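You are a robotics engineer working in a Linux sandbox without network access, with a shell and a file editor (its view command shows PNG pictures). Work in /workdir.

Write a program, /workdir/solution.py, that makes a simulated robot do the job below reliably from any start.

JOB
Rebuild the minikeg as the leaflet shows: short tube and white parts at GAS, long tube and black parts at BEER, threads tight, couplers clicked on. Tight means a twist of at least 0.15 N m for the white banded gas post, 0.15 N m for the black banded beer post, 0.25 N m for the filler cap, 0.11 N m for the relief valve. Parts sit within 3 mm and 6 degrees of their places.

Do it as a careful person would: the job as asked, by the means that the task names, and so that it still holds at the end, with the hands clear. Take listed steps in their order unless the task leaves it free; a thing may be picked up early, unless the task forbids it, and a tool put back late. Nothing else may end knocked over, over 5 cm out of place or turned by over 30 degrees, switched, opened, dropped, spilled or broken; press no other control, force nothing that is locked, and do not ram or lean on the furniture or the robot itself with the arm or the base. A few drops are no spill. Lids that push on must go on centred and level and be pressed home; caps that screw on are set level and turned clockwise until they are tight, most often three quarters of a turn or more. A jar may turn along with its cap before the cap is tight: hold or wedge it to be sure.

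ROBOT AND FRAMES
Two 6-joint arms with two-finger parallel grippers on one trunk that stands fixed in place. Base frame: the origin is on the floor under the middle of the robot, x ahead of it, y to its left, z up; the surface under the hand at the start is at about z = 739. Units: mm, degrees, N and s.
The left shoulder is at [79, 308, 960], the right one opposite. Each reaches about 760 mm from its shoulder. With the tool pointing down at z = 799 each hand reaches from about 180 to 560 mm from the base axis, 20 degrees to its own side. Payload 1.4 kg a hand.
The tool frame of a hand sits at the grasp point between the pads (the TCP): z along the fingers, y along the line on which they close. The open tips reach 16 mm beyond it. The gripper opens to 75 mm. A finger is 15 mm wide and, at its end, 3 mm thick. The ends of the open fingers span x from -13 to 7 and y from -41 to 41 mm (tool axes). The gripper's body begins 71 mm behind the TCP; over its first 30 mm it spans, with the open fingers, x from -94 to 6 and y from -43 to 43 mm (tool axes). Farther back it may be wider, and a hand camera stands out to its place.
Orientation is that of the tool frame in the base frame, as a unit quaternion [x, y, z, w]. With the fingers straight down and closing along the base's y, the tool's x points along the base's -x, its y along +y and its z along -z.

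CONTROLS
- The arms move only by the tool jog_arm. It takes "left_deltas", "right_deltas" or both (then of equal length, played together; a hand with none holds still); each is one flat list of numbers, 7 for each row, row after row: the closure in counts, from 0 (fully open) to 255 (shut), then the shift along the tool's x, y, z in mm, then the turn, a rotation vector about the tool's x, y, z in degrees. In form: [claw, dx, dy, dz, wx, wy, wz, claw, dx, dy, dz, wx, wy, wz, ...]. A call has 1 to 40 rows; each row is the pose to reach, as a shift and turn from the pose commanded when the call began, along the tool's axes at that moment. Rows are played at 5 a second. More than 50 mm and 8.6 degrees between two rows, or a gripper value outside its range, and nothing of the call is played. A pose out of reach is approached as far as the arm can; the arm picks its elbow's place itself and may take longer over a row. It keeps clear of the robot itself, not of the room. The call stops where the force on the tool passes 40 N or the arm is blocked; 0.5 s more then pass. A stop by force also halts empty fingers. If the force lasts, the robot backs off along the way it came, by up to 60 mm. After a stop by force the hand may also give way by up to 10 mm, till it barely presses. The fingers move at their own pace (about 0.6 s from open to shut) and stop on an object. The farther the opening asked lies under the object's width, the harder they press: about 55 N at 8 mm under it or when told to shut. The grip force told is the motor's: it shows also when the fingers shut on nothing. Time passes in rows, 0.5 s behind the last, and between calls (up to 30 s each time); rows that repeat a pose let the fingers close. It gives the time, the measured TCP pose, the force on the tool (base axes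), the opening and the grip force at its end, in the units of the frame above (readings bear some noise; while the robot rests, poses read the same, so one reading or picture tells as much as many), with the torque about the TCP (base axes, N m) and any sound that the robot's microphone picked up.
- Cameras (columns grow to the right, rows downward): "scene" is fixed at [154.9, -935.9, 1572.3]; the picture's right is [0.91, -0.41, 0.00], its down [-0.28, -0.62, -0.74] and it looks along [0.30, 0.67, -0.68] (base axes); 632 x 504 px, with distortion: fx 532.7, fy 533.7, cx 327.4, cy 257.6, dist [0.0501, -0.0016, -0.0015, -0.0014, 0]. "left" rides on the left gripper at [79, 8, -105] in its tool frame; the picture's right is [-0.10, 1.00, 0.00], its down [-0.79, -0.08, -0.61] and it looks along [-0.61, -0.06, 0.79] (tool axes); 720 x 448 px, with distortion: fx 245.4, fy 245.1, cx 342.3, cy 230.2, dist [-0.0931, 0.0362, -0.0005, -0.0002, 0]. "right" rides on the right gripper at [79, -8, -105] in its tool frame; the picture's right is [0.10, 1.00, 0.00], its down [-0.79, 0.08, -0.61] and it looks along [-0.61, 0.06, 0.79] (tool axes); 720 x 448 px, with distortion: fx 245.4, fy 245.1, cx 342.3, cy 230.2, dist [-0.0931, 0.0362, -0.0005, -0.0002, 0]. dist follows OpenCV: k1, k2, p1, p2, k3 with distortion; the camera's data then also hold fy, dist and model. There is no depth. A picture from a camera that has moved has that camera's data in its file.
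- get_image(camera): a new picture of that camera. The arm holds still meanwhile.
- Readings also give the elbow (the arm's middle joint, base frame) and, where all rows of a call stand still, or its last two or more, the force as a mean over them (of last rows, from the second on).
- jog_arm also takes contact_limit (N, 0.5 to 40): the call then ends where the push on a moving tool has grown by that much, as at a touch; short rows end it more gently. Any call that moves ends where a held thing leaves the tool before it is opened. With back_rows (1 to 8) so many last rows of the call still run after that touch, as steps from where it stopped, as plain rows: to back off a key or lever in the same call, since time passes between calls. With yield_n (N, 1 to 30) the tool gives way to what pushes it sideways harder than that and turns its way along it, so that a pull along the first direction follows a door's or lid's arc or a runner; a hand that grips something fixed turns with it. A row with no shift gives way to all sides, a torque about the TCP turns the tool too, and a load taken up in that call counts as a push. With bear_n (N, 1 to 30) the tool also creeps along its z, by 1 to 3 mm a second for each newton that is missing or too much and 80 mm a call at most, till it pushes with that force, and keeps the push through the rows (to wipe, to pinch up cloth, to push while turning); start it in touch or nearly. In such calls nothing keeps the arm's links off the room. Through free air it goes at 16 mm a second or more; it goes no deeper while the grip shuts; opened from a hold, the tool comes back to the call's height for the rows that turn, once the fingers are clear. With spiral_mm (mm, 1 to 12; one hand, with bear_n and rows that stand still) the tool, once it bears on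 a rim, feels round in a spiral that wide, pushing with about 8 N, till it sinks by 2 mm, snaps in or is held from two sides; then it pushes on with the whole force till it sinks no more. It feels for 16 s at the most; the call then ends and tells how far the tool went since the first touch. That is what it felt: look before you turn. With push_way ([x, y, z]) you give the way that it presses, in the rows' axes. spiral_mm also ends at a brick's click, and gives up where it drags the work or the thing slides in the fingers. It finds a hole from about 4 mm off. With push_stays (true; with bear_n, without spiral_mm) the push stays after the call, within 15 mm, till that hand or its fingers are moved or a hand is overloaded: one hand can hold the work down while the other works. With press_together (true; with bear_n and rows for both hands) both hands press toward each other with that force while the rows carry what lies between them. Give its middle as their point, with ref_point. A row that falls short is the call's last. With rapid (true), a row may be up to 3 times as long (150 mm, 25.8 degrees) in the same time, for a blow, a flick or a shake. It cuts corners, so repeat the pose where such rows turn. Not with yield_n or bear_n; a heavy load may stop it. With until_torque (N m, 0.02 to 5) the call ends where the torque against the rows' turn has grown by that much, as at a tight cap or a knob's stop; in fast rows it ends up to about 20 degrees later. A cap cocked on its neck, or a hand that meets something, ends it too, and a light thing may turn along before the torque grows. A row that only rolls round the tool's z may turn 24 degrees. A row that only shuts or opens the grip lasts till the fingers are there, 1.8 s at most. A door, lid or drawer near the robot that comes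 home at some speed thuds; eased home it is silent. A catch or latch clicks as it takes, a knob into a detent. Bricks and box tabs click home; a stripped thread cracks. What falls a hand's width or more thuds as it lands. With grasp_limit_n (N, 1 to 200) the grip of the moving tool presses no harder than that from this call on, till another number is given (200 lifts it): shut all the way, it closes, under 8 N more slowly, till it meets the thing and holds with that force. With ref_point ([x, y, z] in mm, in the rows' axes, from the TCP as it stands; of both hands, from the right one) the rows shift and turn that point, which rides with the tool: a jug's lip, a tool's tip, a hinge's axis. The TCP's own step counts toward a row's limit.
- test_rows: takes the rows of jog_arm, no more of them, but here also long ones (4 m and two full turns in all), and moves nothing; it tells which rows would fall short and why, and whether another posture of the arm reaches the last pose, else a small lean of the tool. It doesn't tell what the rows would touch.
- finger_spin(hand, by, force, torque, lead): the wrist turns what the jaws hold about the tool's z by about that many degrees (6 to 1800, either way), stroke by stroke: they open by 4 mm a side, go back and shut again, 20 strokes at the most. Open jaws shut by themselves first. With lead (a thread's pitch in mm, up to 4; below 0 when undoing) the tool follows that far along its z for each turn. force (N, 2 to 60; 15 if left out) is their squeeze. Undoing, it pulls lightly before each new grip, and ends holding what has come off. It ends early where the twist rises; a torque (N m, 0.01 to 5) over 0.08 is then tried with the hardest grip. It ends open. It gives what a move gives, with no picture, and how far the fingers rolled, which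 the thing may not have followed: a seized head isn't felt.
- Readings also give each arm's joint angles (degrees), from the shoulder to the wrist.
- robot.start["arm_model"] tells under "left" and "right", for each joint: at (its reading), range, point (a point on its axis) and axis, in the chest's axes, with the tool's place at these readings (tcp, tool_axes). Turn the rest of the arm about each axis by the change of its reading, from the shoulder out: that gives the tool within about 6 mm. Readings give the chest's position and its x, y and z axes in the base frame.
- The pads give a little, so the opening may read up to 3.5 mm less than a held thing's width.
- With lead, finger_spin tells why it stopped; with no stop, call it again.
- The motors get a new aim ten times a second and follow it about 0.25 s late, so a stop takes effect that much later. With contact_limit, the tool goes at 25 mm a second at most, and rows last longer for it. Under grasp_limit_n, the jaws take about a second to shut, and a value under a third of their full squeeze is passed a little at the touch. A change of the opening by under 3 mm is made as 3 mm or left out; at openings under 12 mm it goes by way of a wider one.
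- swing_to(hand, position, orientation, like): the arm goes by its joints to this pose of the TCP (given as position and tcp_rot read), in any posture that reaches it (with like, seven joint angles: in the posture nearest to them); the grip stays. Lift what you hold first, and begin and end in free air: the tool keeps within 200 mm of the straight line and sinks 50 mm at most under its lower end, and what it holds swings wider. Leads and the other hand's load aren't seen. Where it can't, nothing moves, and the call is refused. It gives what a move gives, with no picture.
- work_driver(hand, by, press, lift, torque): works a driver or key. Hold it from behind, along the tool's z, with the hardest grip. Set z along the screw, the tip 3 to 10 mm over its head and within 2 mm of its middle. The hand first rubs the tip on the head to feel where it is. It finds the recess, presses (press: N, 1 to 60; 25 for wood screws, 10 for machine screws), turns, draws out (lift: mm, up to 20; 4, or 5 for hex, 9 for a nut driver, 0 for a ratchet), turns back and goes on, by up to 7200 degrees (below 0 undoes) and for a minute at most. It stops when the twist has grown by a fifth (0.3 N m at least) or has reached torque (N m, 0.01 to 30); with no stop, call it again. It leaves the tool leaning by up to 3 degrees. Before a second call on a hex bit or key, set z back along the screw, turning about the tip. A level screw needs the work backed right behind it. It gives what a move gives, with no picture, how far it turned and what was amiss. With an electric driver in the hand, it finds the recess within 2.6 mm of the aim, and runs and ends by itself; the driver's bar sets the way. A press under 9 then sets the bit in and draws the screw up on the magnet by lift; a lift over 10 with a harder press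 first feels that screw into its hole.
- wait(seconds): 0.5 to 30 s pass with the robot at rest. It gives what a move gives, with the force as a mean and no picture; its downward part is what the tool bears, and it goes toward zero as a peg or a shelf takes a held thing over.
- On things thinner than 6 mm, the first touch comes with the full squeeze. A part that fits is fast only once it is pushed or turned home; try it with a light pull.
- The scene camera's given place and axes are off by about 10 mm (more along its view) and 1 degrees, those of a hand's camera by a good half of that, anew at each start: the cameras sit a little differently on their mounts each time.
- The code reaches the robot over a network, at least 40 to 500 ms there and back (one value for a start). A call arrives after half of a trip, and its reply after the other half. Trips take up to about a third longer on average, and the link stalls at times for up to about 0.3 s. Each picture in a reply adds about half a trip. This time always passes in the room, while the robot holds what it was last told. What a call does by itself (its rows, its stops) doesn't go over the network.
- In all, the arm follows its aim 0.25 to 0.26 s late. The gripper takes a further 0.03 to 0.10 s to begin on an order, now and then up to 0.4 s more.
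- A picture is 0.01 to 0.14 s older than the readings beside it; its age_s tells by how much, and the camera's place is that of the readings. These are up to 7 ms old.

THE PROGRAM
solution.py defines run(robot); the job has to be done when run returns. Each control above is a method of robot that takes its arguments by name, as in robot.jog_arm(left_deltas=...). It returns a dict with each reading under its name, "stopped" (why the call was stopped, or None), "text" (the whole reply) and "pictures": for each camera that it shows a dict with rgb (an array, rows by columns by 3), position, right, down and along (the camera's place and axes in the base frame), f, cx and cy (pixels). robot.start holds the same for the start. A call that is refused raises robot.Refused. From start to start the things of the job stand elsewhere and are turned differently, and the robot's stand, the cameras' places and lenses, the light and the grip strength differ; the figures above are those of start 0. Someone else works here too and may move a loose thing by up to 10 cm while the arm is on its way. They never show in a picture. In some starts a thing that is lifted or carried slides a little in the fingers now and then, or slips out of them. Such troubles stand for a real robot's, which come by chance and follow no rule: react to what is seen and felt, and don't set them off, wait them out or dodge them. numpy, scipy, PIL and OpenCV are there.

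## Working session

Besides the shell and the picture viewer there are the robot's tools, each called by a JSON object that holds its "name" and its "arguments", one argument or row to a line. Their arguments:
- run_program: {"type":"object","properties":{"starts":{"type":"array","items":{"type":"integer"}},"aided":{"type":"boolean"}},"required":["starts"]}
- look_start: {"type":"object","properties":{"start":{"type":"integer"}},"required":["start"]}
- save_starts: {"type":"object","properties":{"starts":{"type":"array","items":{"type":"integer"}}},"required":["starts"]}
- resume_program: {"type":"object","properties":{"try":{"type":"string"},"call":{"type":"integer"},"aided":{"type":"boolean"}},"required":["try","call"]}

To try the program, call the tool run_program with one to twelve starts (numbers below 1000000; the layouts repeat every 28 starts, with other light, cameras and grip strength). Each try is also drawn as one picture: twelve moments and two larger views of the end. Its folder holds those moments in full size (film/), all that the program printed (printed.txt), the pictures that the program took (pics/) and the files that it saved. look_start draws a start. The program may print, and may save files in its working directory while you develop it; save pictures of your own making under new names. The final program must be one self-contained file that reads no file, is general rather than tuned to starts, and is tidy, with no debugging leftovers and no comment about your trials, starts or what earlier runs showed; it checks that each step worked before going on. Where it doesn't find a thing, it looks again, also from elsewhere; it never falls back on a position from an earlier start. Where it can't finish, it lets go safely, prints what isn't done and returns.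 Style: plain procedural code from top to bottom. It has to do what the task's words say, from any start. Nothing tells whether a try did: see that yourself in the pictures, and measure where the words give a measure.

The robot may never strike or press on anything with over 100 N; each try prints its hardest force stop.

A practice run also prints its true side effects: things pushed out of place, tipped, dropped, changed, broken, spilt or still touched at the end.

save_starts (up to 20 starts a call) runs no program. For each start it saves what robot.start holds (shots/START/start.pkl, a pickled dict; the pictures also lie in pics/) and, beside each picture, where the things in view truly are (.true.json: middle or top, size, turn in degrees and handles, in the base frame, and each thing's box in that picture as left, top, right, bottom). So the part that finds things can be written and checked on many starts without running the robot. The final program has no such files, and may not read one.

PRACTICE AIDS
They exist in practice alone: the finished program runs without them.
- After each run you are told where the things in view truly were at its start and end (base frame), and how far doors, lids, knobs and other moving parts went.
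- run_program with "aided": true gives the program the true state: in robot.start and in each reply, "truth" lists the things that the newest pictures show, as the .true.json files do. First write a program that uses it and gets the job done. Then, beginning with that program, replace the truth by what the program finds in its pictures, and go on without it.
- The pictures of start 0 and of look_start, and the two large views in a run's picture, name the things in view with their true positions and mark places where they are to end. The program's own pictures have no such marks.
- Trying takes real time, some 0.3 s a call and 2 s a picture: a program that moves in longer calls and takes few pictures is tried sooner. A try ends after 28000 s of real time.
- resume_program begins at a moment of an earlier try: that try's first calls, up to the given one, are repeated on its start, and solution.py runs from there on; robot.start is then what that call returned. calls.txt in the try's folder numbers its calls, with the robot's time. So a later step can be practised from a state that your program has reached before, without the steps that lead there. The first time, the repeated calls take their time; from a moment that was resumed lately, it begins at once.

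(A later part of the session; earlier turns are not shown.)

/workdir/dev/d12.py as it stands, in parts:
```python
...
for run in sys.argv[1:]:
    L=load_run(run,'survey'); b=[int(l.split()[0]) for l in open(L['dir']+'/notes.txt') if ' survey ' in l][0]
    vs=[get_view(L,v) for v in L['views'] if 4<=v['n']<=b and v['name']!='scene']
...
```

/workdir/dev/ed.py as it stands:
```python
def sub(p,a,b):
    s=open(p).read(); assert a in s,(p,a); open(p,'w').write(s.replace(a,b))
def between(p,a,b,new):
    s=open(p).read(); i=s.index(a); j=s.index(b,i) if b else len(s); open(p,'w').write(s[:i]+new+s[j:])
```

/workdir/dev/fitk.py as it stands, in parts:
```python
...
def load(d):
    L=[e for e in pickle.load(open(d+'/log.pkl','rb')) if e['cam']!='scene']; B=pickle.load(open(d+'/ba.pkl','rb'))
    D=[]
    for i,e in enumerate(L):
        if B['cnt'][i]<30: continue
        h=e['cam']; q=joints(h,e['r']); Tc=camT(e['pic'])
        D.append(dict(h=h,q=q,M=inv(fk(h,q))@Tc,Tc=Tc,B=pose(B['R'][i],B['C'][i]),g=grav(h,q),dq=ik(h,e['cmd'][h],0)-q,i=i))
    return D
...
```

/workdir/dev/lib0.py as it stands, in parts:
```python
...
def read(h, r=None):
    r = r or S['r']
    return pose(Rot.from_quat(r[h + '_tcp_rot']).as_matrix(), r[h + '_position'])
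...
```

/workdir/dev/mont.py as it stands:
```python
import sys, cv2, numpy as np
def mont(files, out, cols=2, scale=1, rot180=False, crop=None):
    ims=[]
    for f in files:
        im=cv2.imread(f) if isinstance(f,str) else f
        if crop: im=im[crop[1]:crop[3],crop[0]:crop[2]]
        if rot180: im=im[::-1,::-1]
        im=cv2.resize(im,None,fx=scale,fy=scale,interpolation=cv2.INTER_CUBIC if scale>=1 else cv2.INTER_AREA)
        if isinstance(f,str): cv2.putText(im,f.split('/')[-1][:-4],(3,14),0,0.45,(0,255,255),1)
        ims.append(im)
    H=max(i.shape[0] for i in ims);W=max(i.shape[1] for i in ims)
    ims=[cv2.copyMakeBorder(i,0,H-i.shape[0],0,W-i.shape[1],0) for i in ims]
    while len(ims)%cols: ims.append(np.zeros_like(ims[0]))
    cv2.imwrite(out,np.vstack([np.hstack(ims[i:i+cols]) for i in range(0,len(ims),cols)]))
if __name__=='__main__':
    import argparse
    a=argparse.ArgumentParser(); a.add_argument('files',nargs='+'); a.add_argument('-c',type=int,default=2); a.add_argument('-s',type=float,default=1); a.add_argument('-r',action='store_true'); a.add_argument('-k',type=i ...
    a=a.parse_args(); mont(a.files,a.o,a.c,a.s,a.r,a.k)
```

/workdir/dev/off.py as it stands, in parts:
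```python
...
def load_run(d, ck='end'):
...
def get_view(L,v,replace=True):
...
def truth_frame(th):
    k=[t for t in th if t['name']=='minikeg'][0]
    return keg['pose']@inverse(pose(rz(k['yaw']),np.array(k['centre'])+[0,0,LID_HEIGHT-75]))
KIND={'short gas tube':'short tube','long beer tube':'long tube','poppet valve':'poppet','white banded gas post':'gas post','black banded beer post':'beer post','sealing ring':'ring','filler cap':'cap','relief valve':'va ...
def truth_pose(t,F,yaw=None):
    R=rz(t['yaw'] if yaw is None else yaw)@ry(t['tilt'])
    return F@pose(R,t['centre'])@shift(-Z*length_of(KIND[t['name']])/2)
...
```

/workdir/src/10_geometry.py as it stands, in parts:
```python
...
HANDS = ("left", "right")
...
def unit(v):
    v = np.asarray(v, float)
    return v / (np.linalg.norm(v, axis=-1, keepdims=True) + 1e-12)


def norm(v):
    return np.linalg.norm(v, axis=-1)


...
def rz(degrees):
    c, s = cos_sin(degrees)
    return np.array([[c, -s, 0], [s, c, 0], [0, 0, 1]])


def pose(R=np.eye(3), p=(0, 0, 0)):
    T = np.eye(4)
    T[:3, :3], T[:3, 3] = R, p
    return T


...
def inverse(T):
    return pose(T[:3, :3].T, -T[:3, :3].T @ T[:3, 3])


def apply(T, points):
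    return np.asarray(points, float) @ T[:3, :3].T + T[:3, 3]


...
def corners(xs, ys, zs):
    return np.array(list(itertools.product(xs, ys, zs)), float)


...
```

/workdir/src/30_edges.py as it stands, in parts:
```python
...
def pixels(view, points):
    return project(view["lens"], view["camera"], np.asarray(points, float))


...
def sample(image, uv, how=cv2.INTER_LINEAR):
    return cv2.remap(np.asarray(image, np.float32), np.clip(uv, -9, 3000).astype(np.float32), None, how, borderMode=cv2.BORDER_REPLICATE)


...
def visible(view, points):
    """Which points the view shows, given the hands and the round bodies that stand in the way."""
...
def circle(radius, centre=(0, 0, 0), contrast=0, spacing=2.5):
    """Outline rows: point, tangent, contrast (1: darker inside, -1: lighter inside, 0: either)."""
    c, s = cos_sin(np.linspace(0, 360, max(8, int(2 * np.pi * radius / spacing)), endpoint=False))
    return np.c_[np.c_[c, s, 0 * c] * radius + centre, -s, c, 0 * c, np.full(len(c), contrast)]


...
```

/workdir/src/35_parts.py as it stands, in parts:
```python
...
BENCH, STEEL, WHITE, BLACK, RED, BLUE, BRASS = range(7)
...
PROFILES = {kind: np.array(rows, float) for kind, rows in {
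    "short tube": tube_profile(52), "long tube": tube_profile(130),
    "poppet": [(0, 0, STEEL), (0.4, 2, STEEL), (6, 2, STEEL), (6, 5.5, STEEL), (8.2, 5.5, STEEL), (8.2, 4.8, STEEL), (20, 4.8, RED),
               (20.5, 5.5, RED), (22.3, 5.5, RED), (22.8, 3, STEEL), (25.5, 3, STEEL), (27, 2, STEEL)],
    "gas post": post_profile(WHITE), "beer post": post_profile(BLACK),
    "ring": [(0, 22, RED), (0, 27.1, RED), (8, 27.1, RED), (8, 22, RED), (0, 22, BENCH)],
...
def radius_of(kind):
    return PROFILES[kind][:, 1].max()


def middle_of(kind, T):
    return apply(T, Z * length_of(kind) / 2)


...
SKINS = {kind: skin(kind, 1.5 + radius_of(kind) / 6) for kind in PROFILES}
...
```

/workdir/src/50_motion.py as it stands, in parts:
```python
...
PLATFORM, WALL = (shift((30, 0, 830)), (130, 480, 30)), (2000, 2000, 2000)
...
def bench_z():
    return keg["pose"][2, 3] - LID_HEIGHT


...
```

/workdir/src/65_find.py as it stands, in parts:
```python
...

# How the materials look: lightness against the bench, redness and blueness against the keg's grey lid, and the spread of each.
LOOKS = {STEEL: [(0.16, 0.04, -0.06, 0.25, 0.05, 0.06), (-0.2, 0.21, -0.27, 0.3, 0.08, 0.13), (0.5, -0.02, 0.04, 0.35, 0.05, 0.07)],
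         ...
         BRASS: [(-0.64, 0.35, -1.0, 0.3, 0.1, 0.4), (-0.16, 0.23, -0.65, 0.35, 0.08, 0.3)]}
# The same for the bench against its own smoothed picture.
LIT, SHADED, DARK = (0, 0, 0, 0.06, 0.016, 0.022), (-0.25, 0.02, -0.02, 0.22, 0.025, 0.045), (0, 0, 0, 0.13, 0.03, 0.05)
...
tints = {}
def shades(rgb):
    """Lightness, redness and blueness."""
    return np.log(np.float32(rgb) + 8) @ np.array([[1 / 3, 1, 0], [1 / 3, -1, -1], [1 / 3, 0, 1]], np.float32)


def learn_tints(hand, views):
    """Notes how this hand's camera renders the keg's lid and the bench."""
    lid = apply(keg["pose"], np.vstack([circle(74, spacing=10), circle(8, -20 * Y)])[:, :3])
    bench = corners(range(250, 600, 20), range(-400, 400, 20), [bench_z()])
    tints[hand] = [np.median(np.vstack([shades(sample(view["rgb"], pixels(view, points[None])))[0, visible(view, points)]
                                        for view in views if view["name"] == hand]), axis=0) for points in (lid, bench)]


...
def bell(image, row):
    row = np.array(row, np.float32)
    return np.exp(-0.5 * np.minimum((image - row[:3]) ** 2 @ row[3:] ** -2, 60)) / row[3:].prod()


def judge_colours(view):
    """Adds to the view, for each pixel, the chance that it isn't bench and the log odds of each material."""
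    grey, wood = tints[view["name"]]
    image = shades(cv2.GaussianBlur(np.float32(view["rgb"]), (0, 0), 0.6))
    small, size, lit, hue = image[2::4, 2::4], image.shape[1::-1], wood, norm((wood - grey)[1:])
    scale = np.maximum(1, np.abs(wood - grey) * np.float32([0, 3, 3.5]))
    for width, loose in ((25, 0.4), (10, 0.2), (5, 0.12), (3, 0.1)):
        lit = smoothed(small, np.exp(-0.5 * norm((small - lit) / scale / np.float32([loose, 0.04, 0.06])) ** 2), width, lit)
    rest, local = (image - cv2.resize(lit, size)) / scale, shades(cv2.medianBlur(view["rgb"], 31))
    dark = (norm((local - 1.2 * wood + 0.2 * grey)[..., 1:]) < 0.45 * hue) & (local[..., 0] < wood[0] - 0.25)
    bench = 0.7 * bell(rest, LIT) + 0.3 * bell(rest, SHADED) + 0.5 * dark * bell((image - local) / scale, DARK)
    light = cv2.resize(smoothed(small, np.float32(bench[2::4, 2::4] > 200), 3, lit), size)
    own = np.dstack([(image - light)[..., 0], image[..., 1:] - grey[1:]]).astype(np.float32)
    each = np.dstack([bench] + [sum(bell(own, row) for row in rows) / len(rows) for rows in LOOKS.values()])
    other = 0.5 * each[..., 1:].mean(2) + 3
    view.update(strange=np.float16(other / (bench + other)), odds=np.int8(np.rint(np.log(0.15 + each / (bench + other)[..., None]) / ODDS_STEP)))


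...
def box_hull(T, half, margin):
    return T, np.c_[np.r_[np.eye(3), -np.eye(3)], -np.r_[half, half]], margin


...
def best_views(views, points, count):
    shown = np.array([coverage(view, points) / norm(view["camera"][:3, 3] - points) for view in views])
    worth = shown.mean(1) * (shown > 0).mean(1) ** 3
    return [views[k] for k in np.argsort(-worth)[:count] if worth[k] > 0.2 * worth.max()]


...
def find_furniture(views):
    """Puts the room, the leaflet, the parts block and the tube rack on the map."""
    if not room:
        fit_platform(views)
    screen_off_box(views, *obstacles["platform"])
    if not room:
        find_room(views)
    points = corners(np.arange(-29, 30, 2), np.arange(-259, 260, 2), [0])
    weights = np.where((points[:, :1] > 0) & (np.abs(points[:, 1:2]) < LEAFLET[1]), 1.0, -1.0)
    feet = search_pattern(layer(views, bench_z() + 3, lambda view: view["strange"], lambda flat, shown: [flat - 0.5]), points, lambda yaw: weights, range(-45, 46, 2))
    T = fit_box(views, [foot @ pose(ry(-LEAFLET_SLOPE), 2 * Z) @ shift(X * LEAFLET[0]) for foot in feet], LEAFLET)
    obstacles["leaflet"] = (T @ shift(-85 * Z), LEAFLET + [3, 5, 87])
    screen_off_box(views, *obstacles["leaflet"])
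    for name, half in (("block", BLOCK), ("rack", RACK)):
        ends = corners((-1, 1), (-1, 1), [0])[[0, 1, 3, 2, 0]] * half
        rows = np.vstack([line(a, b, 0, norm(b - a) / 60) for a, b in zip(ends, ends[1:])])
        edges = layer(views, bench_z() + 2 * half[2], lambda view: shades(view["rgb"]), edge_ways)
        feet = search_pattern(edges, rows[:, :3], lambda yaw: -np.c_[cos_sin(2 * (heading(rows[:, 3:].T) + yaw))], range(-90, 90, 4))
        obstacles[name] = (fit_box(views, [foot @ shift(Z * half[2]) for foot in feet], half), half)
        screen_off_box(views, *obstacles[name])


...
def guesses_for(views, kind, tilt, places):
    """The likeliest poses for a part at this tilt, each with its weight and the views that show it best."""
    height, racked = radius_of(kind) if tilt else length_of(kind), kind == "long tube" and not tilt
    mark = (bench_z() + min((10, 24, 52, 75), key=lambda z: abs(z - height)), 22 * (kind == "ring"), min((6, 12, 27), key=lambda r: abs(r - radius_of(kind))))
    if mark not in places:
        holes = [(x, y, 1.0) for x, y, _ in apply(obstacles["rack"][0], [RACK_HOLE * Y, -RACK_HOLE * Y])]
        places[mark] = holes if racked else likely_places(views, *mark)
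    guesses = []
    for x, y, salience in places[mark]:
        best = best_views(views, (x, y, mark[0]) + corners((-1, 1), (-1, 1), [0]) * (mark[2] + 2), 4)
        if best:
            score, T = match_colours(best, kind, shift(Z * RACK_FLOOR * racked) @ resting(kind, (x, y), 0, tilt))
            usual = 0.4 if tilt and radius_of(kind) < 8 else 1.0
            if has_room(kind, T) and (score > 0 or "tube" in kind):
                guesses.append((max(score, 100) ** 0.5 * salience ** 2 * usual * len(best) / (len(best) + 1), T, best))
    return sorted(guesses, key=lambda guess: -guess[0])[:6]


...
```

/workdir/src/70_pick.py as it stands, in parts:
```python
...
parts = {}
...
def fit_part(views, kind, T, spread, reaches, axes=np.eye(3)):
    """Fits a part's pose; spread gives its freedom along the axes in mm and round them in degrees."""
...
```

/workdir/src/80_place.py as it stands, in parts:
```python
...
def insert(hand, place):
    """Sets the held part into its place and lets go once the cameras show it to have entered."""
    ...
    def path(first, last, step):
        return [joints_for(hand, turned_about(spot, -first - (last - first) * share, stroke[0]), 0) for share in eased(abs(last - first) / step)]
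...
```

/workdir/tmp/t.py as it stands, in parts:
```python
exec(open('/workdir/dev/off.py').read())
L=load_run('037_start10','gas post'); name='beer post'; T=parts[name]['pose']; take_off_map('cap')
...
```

```bash
cd /workdir && cat > dev/c3.py <<'E'
# collect material samples: c3.py runs
exec(open('/workdir/dev/off.py').read())
for run in sys.argv[1:]:
    L=load_run(run,'survey'); b=[int(l.split()[0]) for l in open(L['dir']+'/notes.txt') if 'CHECKPOINT survey' in l][0]
    vs=[get_view(L,v) for v in L['views'] if 4<=v['n']<=min(b,80) and v['name']!='scene']
    for h in HANDS: learn_tints(h,vs)
    th={}
    for v in vs:
        for t in v['truth'] or []: th[t['name'],tuple(np.round(np.array(t['centre'])/8))]=t
    th=list(th.values()); F=truth_frame(th); out=[]
    for v in vs: v['hulls']+=[box_hull(F@pose(rz(t['yaw']),t['centre']),np.array(t['size'])/2,3) for t in th if t['name'] in('tube rack','parts block')]+[box_hull(*PLATFORM,8)]
    for t in th:
        k=KIND.get(t['name'])
        if not k: continue
        T=truth_pose(t,F); c=middle_of(k,T); bv=best_views(vs,c+corners((-12,12),(-12,12),[0]),4)
        if not bv: continue
        if t['tilt']>45:
            T=max([(sum(f['match'] for f in fs),fs[0]['pose']) for y in (range(0,360,20) if k in('valve','poppet') else (t['yaw'],t['yaw']+180)) for fs in [[fit_part([v],k,truth_pose(t,F,y),[2,2,.1,.1,.1,6],(5,2)) for v in bv[:2]]]],key=lambda e:e[0])[1]
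            if k=='valve' and 'valve' in parts and norm(middle_of(k,parts[k]['pose'])-c)<8: T=parts[k]['pose']
        for v in bv:
            f=fit_part([v],k,T,(2,2,.1,.1,.1,3),(5,3,2)); P=f['pose']
            if f['match']<0.42: continue
            R=SKINS[k]; eye=apply(inverse(P),v['camera'][:3,3]); w=np.maximum(R[:,3:6]@unit(eye),0)*R[:,6]*visible(v,apply(P,R[:,:3]))*(R[:,7]>0)
            im=shades(cv2.GaussianBlur(np.float32(v['rgb']),(0,0),.6)); x=sample(im,pixels(v,apply(P,R[None,:,:3])))[0]
            grey,wood=tints[v['name']]
            ring=sample(im,pixels(v,circle(45,c*[1,1,0]+Z*bench_z())[None,:,:3]))[0]; ring=ring[norm((ring-wood)[:,1:])<.12]
            if len(ring)<10 or w.sum()==0: continue
            x=x-grey; x[:,0]+=wood[0]-np.median(ring[:,0])
            out.append(np.c_[x,np.tile(wood-grey,(len(x),1)),R[:,7],w/w.sum(),np.full(len(x),list(PROFILES).index(k))][w>0])
    np.save('tmp/S_%s.npy'%run,np.vstack(out)); print(run,tints['left'][1]-tints['left'][0],flush=True)
E
(python3 dev/c3.py 037_start{0,1,9,10,11,12,13} > tmp/o1.txt 2>&1 &); python3 dev/c3.py 037_start14 035_start{2,7} 034_start{4,6} 033_start{3,5,8} 2>&1 | tail -9; sleep 10; cat tmp/o1.txt
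```

```text
037_start14 [-0.46  0.17 -0.93]
035_start2 [-0.32  0.2  -0.32]
035_start7 [-0.41  0.2  -0.73]
034_start4 [-0.29  0.37 -0.18]
034_start6 [-0.37  0.34 -0.21]
033_start3 [-0.29  0.2  -0.2 ]
033_start5 [-0.19  0.13 -0.3 ]
033_start8 [-0.22  0.14 -0.27]
037_start0 [-0.27  0.21 -0.38]
037_start1 [-0.17  0.13 -0.4 ]
037_start9 [-0.17  0.26 -0.15]
037_start10 [-0.33  0.43 -0.02]
037_start11 [-0.43  0.3  -0.5 ]
037_start12 [-0.27  0.2  -0.25]
037_start13 [-0.19  0.27  0.04]
```

```bash
cd /workdir && cat > dev/c4.py <<'E'
import numpy as np,glob
np.set_printoptions(precision=2,suppress=True,linewidth=170)
S=np.vstack([np.load(f) for f in sorted(glob.glob('/workdir/tmp/S_*.npy'))]); rng=np.random.default_rng(0)
for m,nm,K in((1,'STEEL',3),(2,'WHITE',2),(3,'BLACK',2),(4,'RED',3),(5,'BLUE',2),(6,'BRASS',3)):
    D=S[S[:,6]==m]; x,b,w=D[:,:3],D[:,3:6],D[:,7].copy()
    if nm=='RED': w[D[:,8]==2]*=3
    w/=w.sum(); best=(-9,)
    for rep in range(6):
        r=np.eye(K)[np.digitize(p:=x@rng.normal(size=3),np.quantile(p,np.arange(1,K)/K))]
        for it in range(40):
            rows=[];P=[]
            for k in range(K):
                u=w*r[:,k]; u/=u.sum(); s=np.array([.3,.06,.1]); xm,bm=u@x,u@b
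                for _ in range(3):
                    a=np.clip((u@((x-xm)*(b-bm))/s**2).sum()/(u@(b-bm)**2/s**2).sum(),.1,.75); mu=xm-a*bm; s=np.sqrt(u@(x-mu-a*b)**2+np.array([.08,.015,.02])**2)
                rows.append(np.r_[mu,s,a]); P.append(np.exp(-.5*(((x-mu-a*b)/s)**2).sum(1))/s.prod()/K)
            P=np.array(P).T; t=P.sum(1)+3; r=P/t[:,None]
        best=max(best,(w@np.log(t),rep,rows,w@r))
    print(nm,'%.2f'%best[0],best[3],[tuple(float(round(v,2)) for v in r) for r in best[2]])
for m,k in((4,5),(5,7),(6,7)):
    print(m,[np.average(D[:,1:3],0,D[:,7]).round(2).tolist() for f in sorted(glob.glob('/workdir/tmp/S_*.npy')) for D in [np.load(f)] for D in [D[(D[:,6]==m)&(D[:,8]==k)]] if len(D)])
E
python3 dev/c4.py
```

```text
STEEL 4.56 [0.34 0.27 0.28] [(-0.43, 0.15, -0.2, 0.24, 0.05, 0.11, 0.34), (-0.21, 0.06, -0.06, 0.24, 0.05, 0.07, 0.2), (0.13, -0.01, 0.02, 0.25, 0.03, 0.06, 0.1)]
WHITE 6.82 [0.34 0.63] [(0.05, 0.01, -0.01, 0.22, 0.03, 0.05, 0.14), (0.44, -0.03, 0.04, 0.18, 0.02, 0.04, 0.1)]
BLACK 4.90 [0.53 0.39] [(-0.67, -0.01, 0.05, 0.36, 0.03, 0.05, 0.1), (-0.94, 0.06, -0.04, 0.32, 0.06, 0.09, 0.3)]
RED 3.77 [0.25 0.28 0.28] [(-0.27, 0.23, -0.05, 0.18, 0.1, 0.09, 0.38), (-0.46, 0.48, -0.05, 0.17, 0.12, 0.12, 0.38), (-0.55, 0.44, -0.16, 0.21, 0.13, 0.09, 0.64)]
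BLUE 3.74 [0.45 0.41] [(-0.59, -0.24, 0.46, 0.25, 0.12, 0.11, 0.1), (-0.39, -0.0, 0.19, 0.24, 0.07, 0.13, 0.4)]
BRASS 3.46 [0.26 0.29 0.24] [(-0.3, 0.15, -0.51, 0.25, 0.06, 0.22, 0.34), (-0.55, 0.15, -0.72, 0.18, 0.04, 0.33, 0.49), (-0.87, 0.26, -0.83, 0.2, 0.07, 0.37, 0.44)]
4 [[0.72, -0.35], [0.8, -0.3], [0.59, -0.17], [0.79, -0.26], [0.69, -0.17], [0.61, -0.24], [1.04, -0.03], [0.78, 0.04], [0.57, -0.52], [0.84, -0.26], [0.82, -0.02], [0.74, -0.39], [0.75, -0.64], [0.7, -0.59], [0.8, 0.08]]
5 [[-0.07, 0.16], [-0.06, 0.2], [-0.03, 0.13], [-0.1, 0.39], [-0.1, 0.25], [-0.11, 0.35], [-0.11, 0.2], [-0.11, 0.37], [-0.01, 0.13], [-0.11, 0.34], [-0.11, 0.25], [-0.08, 0.25], [0.06, 0.26], [0.01, 0.01], [0.1, 0.09]]
6 [[0.29, -0.43], [0.21, -0.8], [0.3, -0.56], [0.25, -0.66], [0.28, -0.45], [0.22, -0.8], [0.26, -0.74], [0.2, -0.94], [0.23, -0.99], [0.35, -0.57], [0.28, -0.73], [0.27, -0.85], [0.31, -0.89], [0.24, -1.28], [0.33, -1.1]]
```

```bash
cd /workdir && cat > tmp/e.py <<'E'
import sys; sys.path.insert(0,'dev')
from ed import *
F='src/65_find.py'
between(F,'# How the materials look','# The same for the bench','''# How the materials look against the keg's grey lid: lightness, redness and blueness, the spread of each, and their share of the bench's colour.
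LOOKS = {STEEL: [(-0.43, 0.15, -0.2, 0.27, 0.06, 0.12, 0.35), (-0.21, 0.06, -0.06, 0.27, 0.05, 0.08, 0.25), (0.13, -0.01, 0.02, 0.3, 0.04, 0.06, 0.1)],
         WHITE: [(0.05, 0.01, -0.01, 0.25, 0.04, 0.06, 0.14), (0.42, -0.03, 0.04, 0.22, 0.03, 0.04, 0.1)],
         BLACK: [(-0.75, -0.01, 0.05, 0.38, 0.04, 0.06, 0.1), (-0.97, 0.06, -0.04, 0.35, 0.07, 0.1, 0.3)],
         RED: [(-0.27, 0.25, -0.05, 0.22, 0.11, 0.1, 0.38), (-0.55, 0.52, -0.1, 0.3, 0.17, 0.14, 0.5)],
         BLUE: [(-0.59, -0.24, 0.46, 0.3, 0.14, 0.14, 0.1), (-0.39, 0.0, 0.19, 0.28, 0.09, 0.15, 0.4)],
         BRASS: [(-0.3, 0.15, -0.51, 0.3, 0.07, 0.25, 0.34), (-0.7, 0.2, -0.78, 0.3, 0.1, 0.38, 0.47)]}
''')
sub(F,'''    own = np.dstack([(image - light)[..., 0], image[..., 1:] - grey[1:]]).astype(np.float32)
    each = np.dstack([bench] + [sum(bell(own, row) for row in rows) / len(rows) for rows in LOOKS.values()])
    other = 0.5 * each[..., 1:].mean(2) + 3''','''    own = image - grey - (light - wood) * np.float32([1, 0, 0])
    each = np.dstack([bench] + [1 + sum(bell(own - row[6] * (wood - grey), row[:6]) for row in rows) / len(rows) for rows in LOOKS.values()])
    other = 0.5 * each[..., 1:].mean(2) + 2.5''')
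sub(F,'''(score > 0 or "tube" in kind)''','''(score > 0 or radius_of(kind) < 11)''')
E
python3 tmp/e.py; R1="037_start0 037_start1 037_start9 037_start10 037_start11 037_start12"; R2="037_start14 035_start2 035_start7 034_start4 034_start6 037_start13"
export OMP_NUM_THREADS=1 OPENBLAS_NUM_THREADS=1; python3 dev/d12.py $R1 > tmp/o1.txt 2>&1 & python3 dev/d12.py $R2 > tmp/o2.txt 2>&1; wait; cat tmp/o1.txt tmp/o2.txt
```

```text
037_start0 [ 0.21 -0.39] 1 short 3/0(470) poppe 20/0(206) poppe 20/0(199) valve 38/0(680)
037_start1 [ 0.12 -0.4 ] 2 short 28/0(294) poppe 2/0(256) poppe 22/0(209) valve 41/0(737)
037_start9 [ 0.26 -0.15] 1 short 29/0(246) poppe 11/1(135) poppe 18/1(216) valve 39/0(574)
037_start10 [ 0.41 -0.01] 0 short 36/0(254) poppe 7/0(87) poppe 11/0(162) valve 41/0(704)
037_start11 [ 0.3 -0.5] 1 short 7/1(95) poppe 21/0(265) poppe 14/0(283) valve 11/0(592)
037_start12 [ 0.2  -0.26] 0 short 24/0(222) poppe 18/0(147) poppe 18/0(161) valve 34/0(774)
037_start14 [ 0.16 -0.88] 1 short 36/1(343) poppe 24/1(181) poppe 18/1(159) valve 11/1(248)
035_start2 [ 0.2 -0.3] 0 short 9/0(-34) poppe 20/0(193) poppe 23/0(232) valve 43/0(780)
035_start7 [ 0.19 -0.72] 1 short 13/0(-15) poppe 14/1(119) poppe 22/1(172) valve 5/0(164)
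034_start4 [ 0.38 -0.17] 0 short 26/0(364) poppe 9/0(179) poppe 11/0(194) valve 21/0(615)
034_start6 [ 0.34 -0.21] 0 short 33/1(570) poppe 19/0(212) poppe 11/0(212) valve 26/0(685)
037_start13 [0.26 0.04] 1 short 21/0(641) poppe 15/0(167) valve 38/0(749) poppe 6/0(72)
```

```bash
cd /workdir && wc -l src/*.py && cat dev/mk.sh && cat dev/m9.py && cat dev/harness.py && ls runs | tail -20
```

```text
   155 src/10_geometry.py
    96 src/20_hand.py
   146 src/30_edges.py
   118 src/35_parts.py
   138 src/40_keg.py
   312 src/50_motion.py
   159 src/60_survey.py
   329 src/65_find.py
    72 src/68_close.py
   331 src/70_pick.py
   300 src/80_place.py
   108 src/90_job.py
  2264 total
#!/bin/bash
# usage: mk.sh main.py
cd /workdir; cat src/*.py dev/harness.py $1 > solution.py; python3 -m py_compile solution.py && wc -l solution.py
def main(robot): job(robot)

# ================= dev harness
import pickle, time, os, traceback, copy
np.set_printoptions(precision=2, suppress=True, linewidth=170)
LOG = dict(views=[], calls=[], notes=[], n=0)
class Proxy:
    def __init__(s, robot): s.r = robot; s.start = robot.start; s.Refused = robot.Refused
    def __getattr__(s, name):
        def f(**kw):
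            LOG['n'] += 1
            r = getattr(s.r, name)(**kw)
            if r.get('truth'): LOG['truth'] = r['truth']
            LOG['calls'].append(dict(n=LOG['n'], name=name, kw={k: (v if 'deltas' not in k else len(v) // 7) for k, v in kw.items()}, r={k: v for k, v in r.items() if k != 'pictures'}, aim={h: arms[h]['aim'] for h in HANDS}))
            return r
        return f
_look = look
def look(name):
    v = _look(name)
    v['n'] = LOG['n']; v['truth'] = LOG.get('truth')
    LOG['views'].append(dict({k: x for k, x in v.items() if k not in ('rgb', 'hulls')}, errors=copy.deepcopy(errors), keg=copy.deepcopy(keg), held={h: copy.deepcopy(arms[h]['held']) for h in HANDS}))
    return v
def note(*a):
    t = '%4d %6.1f ' % (LOG['n'], robot_link['readings']['clock']) + ' '.join(('%.2f' % x) if isinstance(x, float) else str(x) for x in a)
    open('notes.txt', 'a').write(t + '\n')
STATE = ('errors', 'keg', 'sightings', 'arms', 'obstacles', 'parts', 'progress', 'first_views', 'tints', 'room')
def checkpoint(tag):
    st = {k: globals()[k] for k in STATE if k in globals()}
    st['first_views'] = {k: dict(v, rgb=np.zeros(v['rgb'].shape[:2] + (0,))) for k, v in first_views.items()}
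    pickle.dump((LOG['n'], st), open('ck_%s.pkl' % tag, 'wb')); note('CHECKPOINT', tag)
    pickle.dump(LOG, open('log.pkl', 'wb'))
def restore(path, robot=None):
    n, st = pickle.load(open(path, 'rb'))
    for k, v in st.items():
        g = globals()[k]; g.clear(); (g.update if isinstance(g, dict) else g.extend)(v)
    LOG['n'] = n
    if robot is not None:
        robot_link['robot'] = robot
        robot_link['readings'] = [c['r'] for c in pickle.load(open(os.path.dirname(path) + '/log.pkl', 'rb'))['calls'] if c['n'] <= n and 'clock' in c['r']][-1]
job=run
def run(robot):
    t0 = time.process_time(); t1 = time.time()
    try:
        main(Proxy(robot))
    except Exception:
        print(traceback.format_exc()[-1500:])
    checkpoint('end')
    import resource; print('cpu %.0f real %.0f calls %d MB %d' % (time.process_time() - t0, time.time() - t1, LOG['n'], resource.getrusage(0).ru_maxrss/1024))
KIND={'short gas tube':'short tube','long beer tube':'long tube','poppet valve':'poppet','white banded gas post':'gas post','black banded beer post':'beer post','sealing ring':'ring','filler cap':'cap','relief valve':'valve','gas coupler':'gas coupler','beer coupler':'beer coupler'}
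def truth_frame(th):
    k=[t for t in th if t['name']=='minikeg'][0]
    return inverse(pose(rz(k['yaw']),np.array(k['centre'])+[0,0,LID_HEIGHT-75]))
def map_from_truth(views):
    th={}
    for c in LOG['calls']:
        for t in c['r'].get('truth') or []: th[t['name'],tuple(np.round(np.array(t['centre'])/8)) if 'poppet' in t['name'] else 0]=t
    th=list(th.values()); F=keg['pose']@truth_frame(th)
    for t in th:
        if t['name'] in KIND:
            k=KIND[t['name']]; mk=lambda yaw: F@pose(rz(yaw)@ry(t['tilt']),t['centre'])@shift(-Z*length_of(k)/2)
            T=mk(t['yaw'])
            if t['tilt']>45 and k in ('valve','poppet','short tube'):
                vs=sorted(views,key=lambda v:-coverage(v,middle_of(k,T)+corners((-20,20),(-20,20),[0])).min())[:4]
                T=max([fit_part(vs,k,mk(y),[1.5,1.5,1,1,1,6],(4,2)) for y in range(0,360,15)],key=lambda f:f['match'])['pose']
            put_down_on_map(k+('2' if k in parts else ''),k,T)
        elif t['name']!='minikeg': obstacles[t['name']]=(F@pose(rz(t['yaw']),t['centre']),np.array(t['size'])/2)
    del obstacles['unseen'],obstacles['beyond']
    obstacles['bench']=(shift((500,0,bench_z()-100)),(900,1500,100))
def tell(*kinds):
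    th=LOG.get('truth')
    if not th: return
    if not [t for t in th if t['name']=='minikeg']: return note('no keg in truth')
    F=truth_frame(th)
    for t in th:
        if KIND.get(t['name']) in kinds and norm(apply(F,t['centre'])[:2])<85: note('TRUTH',t['name'],apply(F,t['centre'])-Z*length_of(KIND[t['name']])/2,'tilt',t['tilt'],'yaw',t['yaw'])
        if t['name']=='minikeg' and 'keg' in kinds: note('TRUTH keg',t['centre'],t['yaw'])
def sounds(r): return [l for l in r['text'].split('\n') if not l.startswith(('left','right','chest','clock','stopped'))]
def peek(hand,*kind): look(hand); tell(*kind)
def where(hand,place,tag=''):
    P=inverse(on_keg(place,0))@tool(hand)@arms[hand]['held']['grip']; r=robot_link['readings']
    note(tag,'tip',P[:3,3],'axis',np.degrees(P[:2,2]),'F',r[hand+'_force'],'w',gap(hand),r['stopped'],sounds(r))
_search_part=search_part
def search_part(views,kind,T,spread,pivot=None):
    f=_search_part(views,kind,T,spread,pivot)
    LOG.setdefault('fits',[]).append(dict(n=LOG['n'],views=[(v['n'],v['camera']) for v in views],kind=kind,start=T,spread=spread,pivot=pivot,fit=dict(pose=f[0],match=f[1])))
    return f
def versus(kind,P):
    th=LOG.get('truth')
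    if not th or not [t for t in th if t['name']=='minikeg']: return
    F=truth_frame(th); P=inverse(keg['pose'])@P; m=middle_of(kind,P)
    ts=[t for t in th if KIND.get(t['name'])==kind]
    if ts:
        t=min(ts,key=lambda t:norm(apply(F,t['centre'])-m)); note('  versus',kind,'end',P[:3,3],'tilt %.0f/%d'%(angle(P[:3,2],Z),t['tilt']),'err',m-apply(F,t['centre']))
NAMES=['short tube','long tube','gas poppet','beer poppet','gas post','beer post','ring','cap','valve','gas coupler','beer coupler']
def check_map():
    if 'truth' not in LOG: return
    th={}
    for c in LOG['calls']:
        for t in c['r'].get('truth') or []: th[t['name'],tuple(np.round(np.array(t['centre'])/8)) if 'poppet' in t['name'] else 0]=t
    th=list(th.values()); F=keg['pose']@truth_frame(th)
    o=['%s %.0f'%(n[:7],min(norm(apply(F,t['centre'])-middle_of(p['kind'],p['pose'])) for t in th if KIND.get(t['name'])==p['kind'])) for n,p in parts.items()]
    note('MAP',*o)
034_start7
034_start8
034_start9
035_start0
035_start1
035_start10
035_start11
035_start12
035_start2
035_start7
035_start9
036_start6
037_start0
037_start1
037_start10
037_start11
037_start12
037_start13
037_start14
037_start9
```

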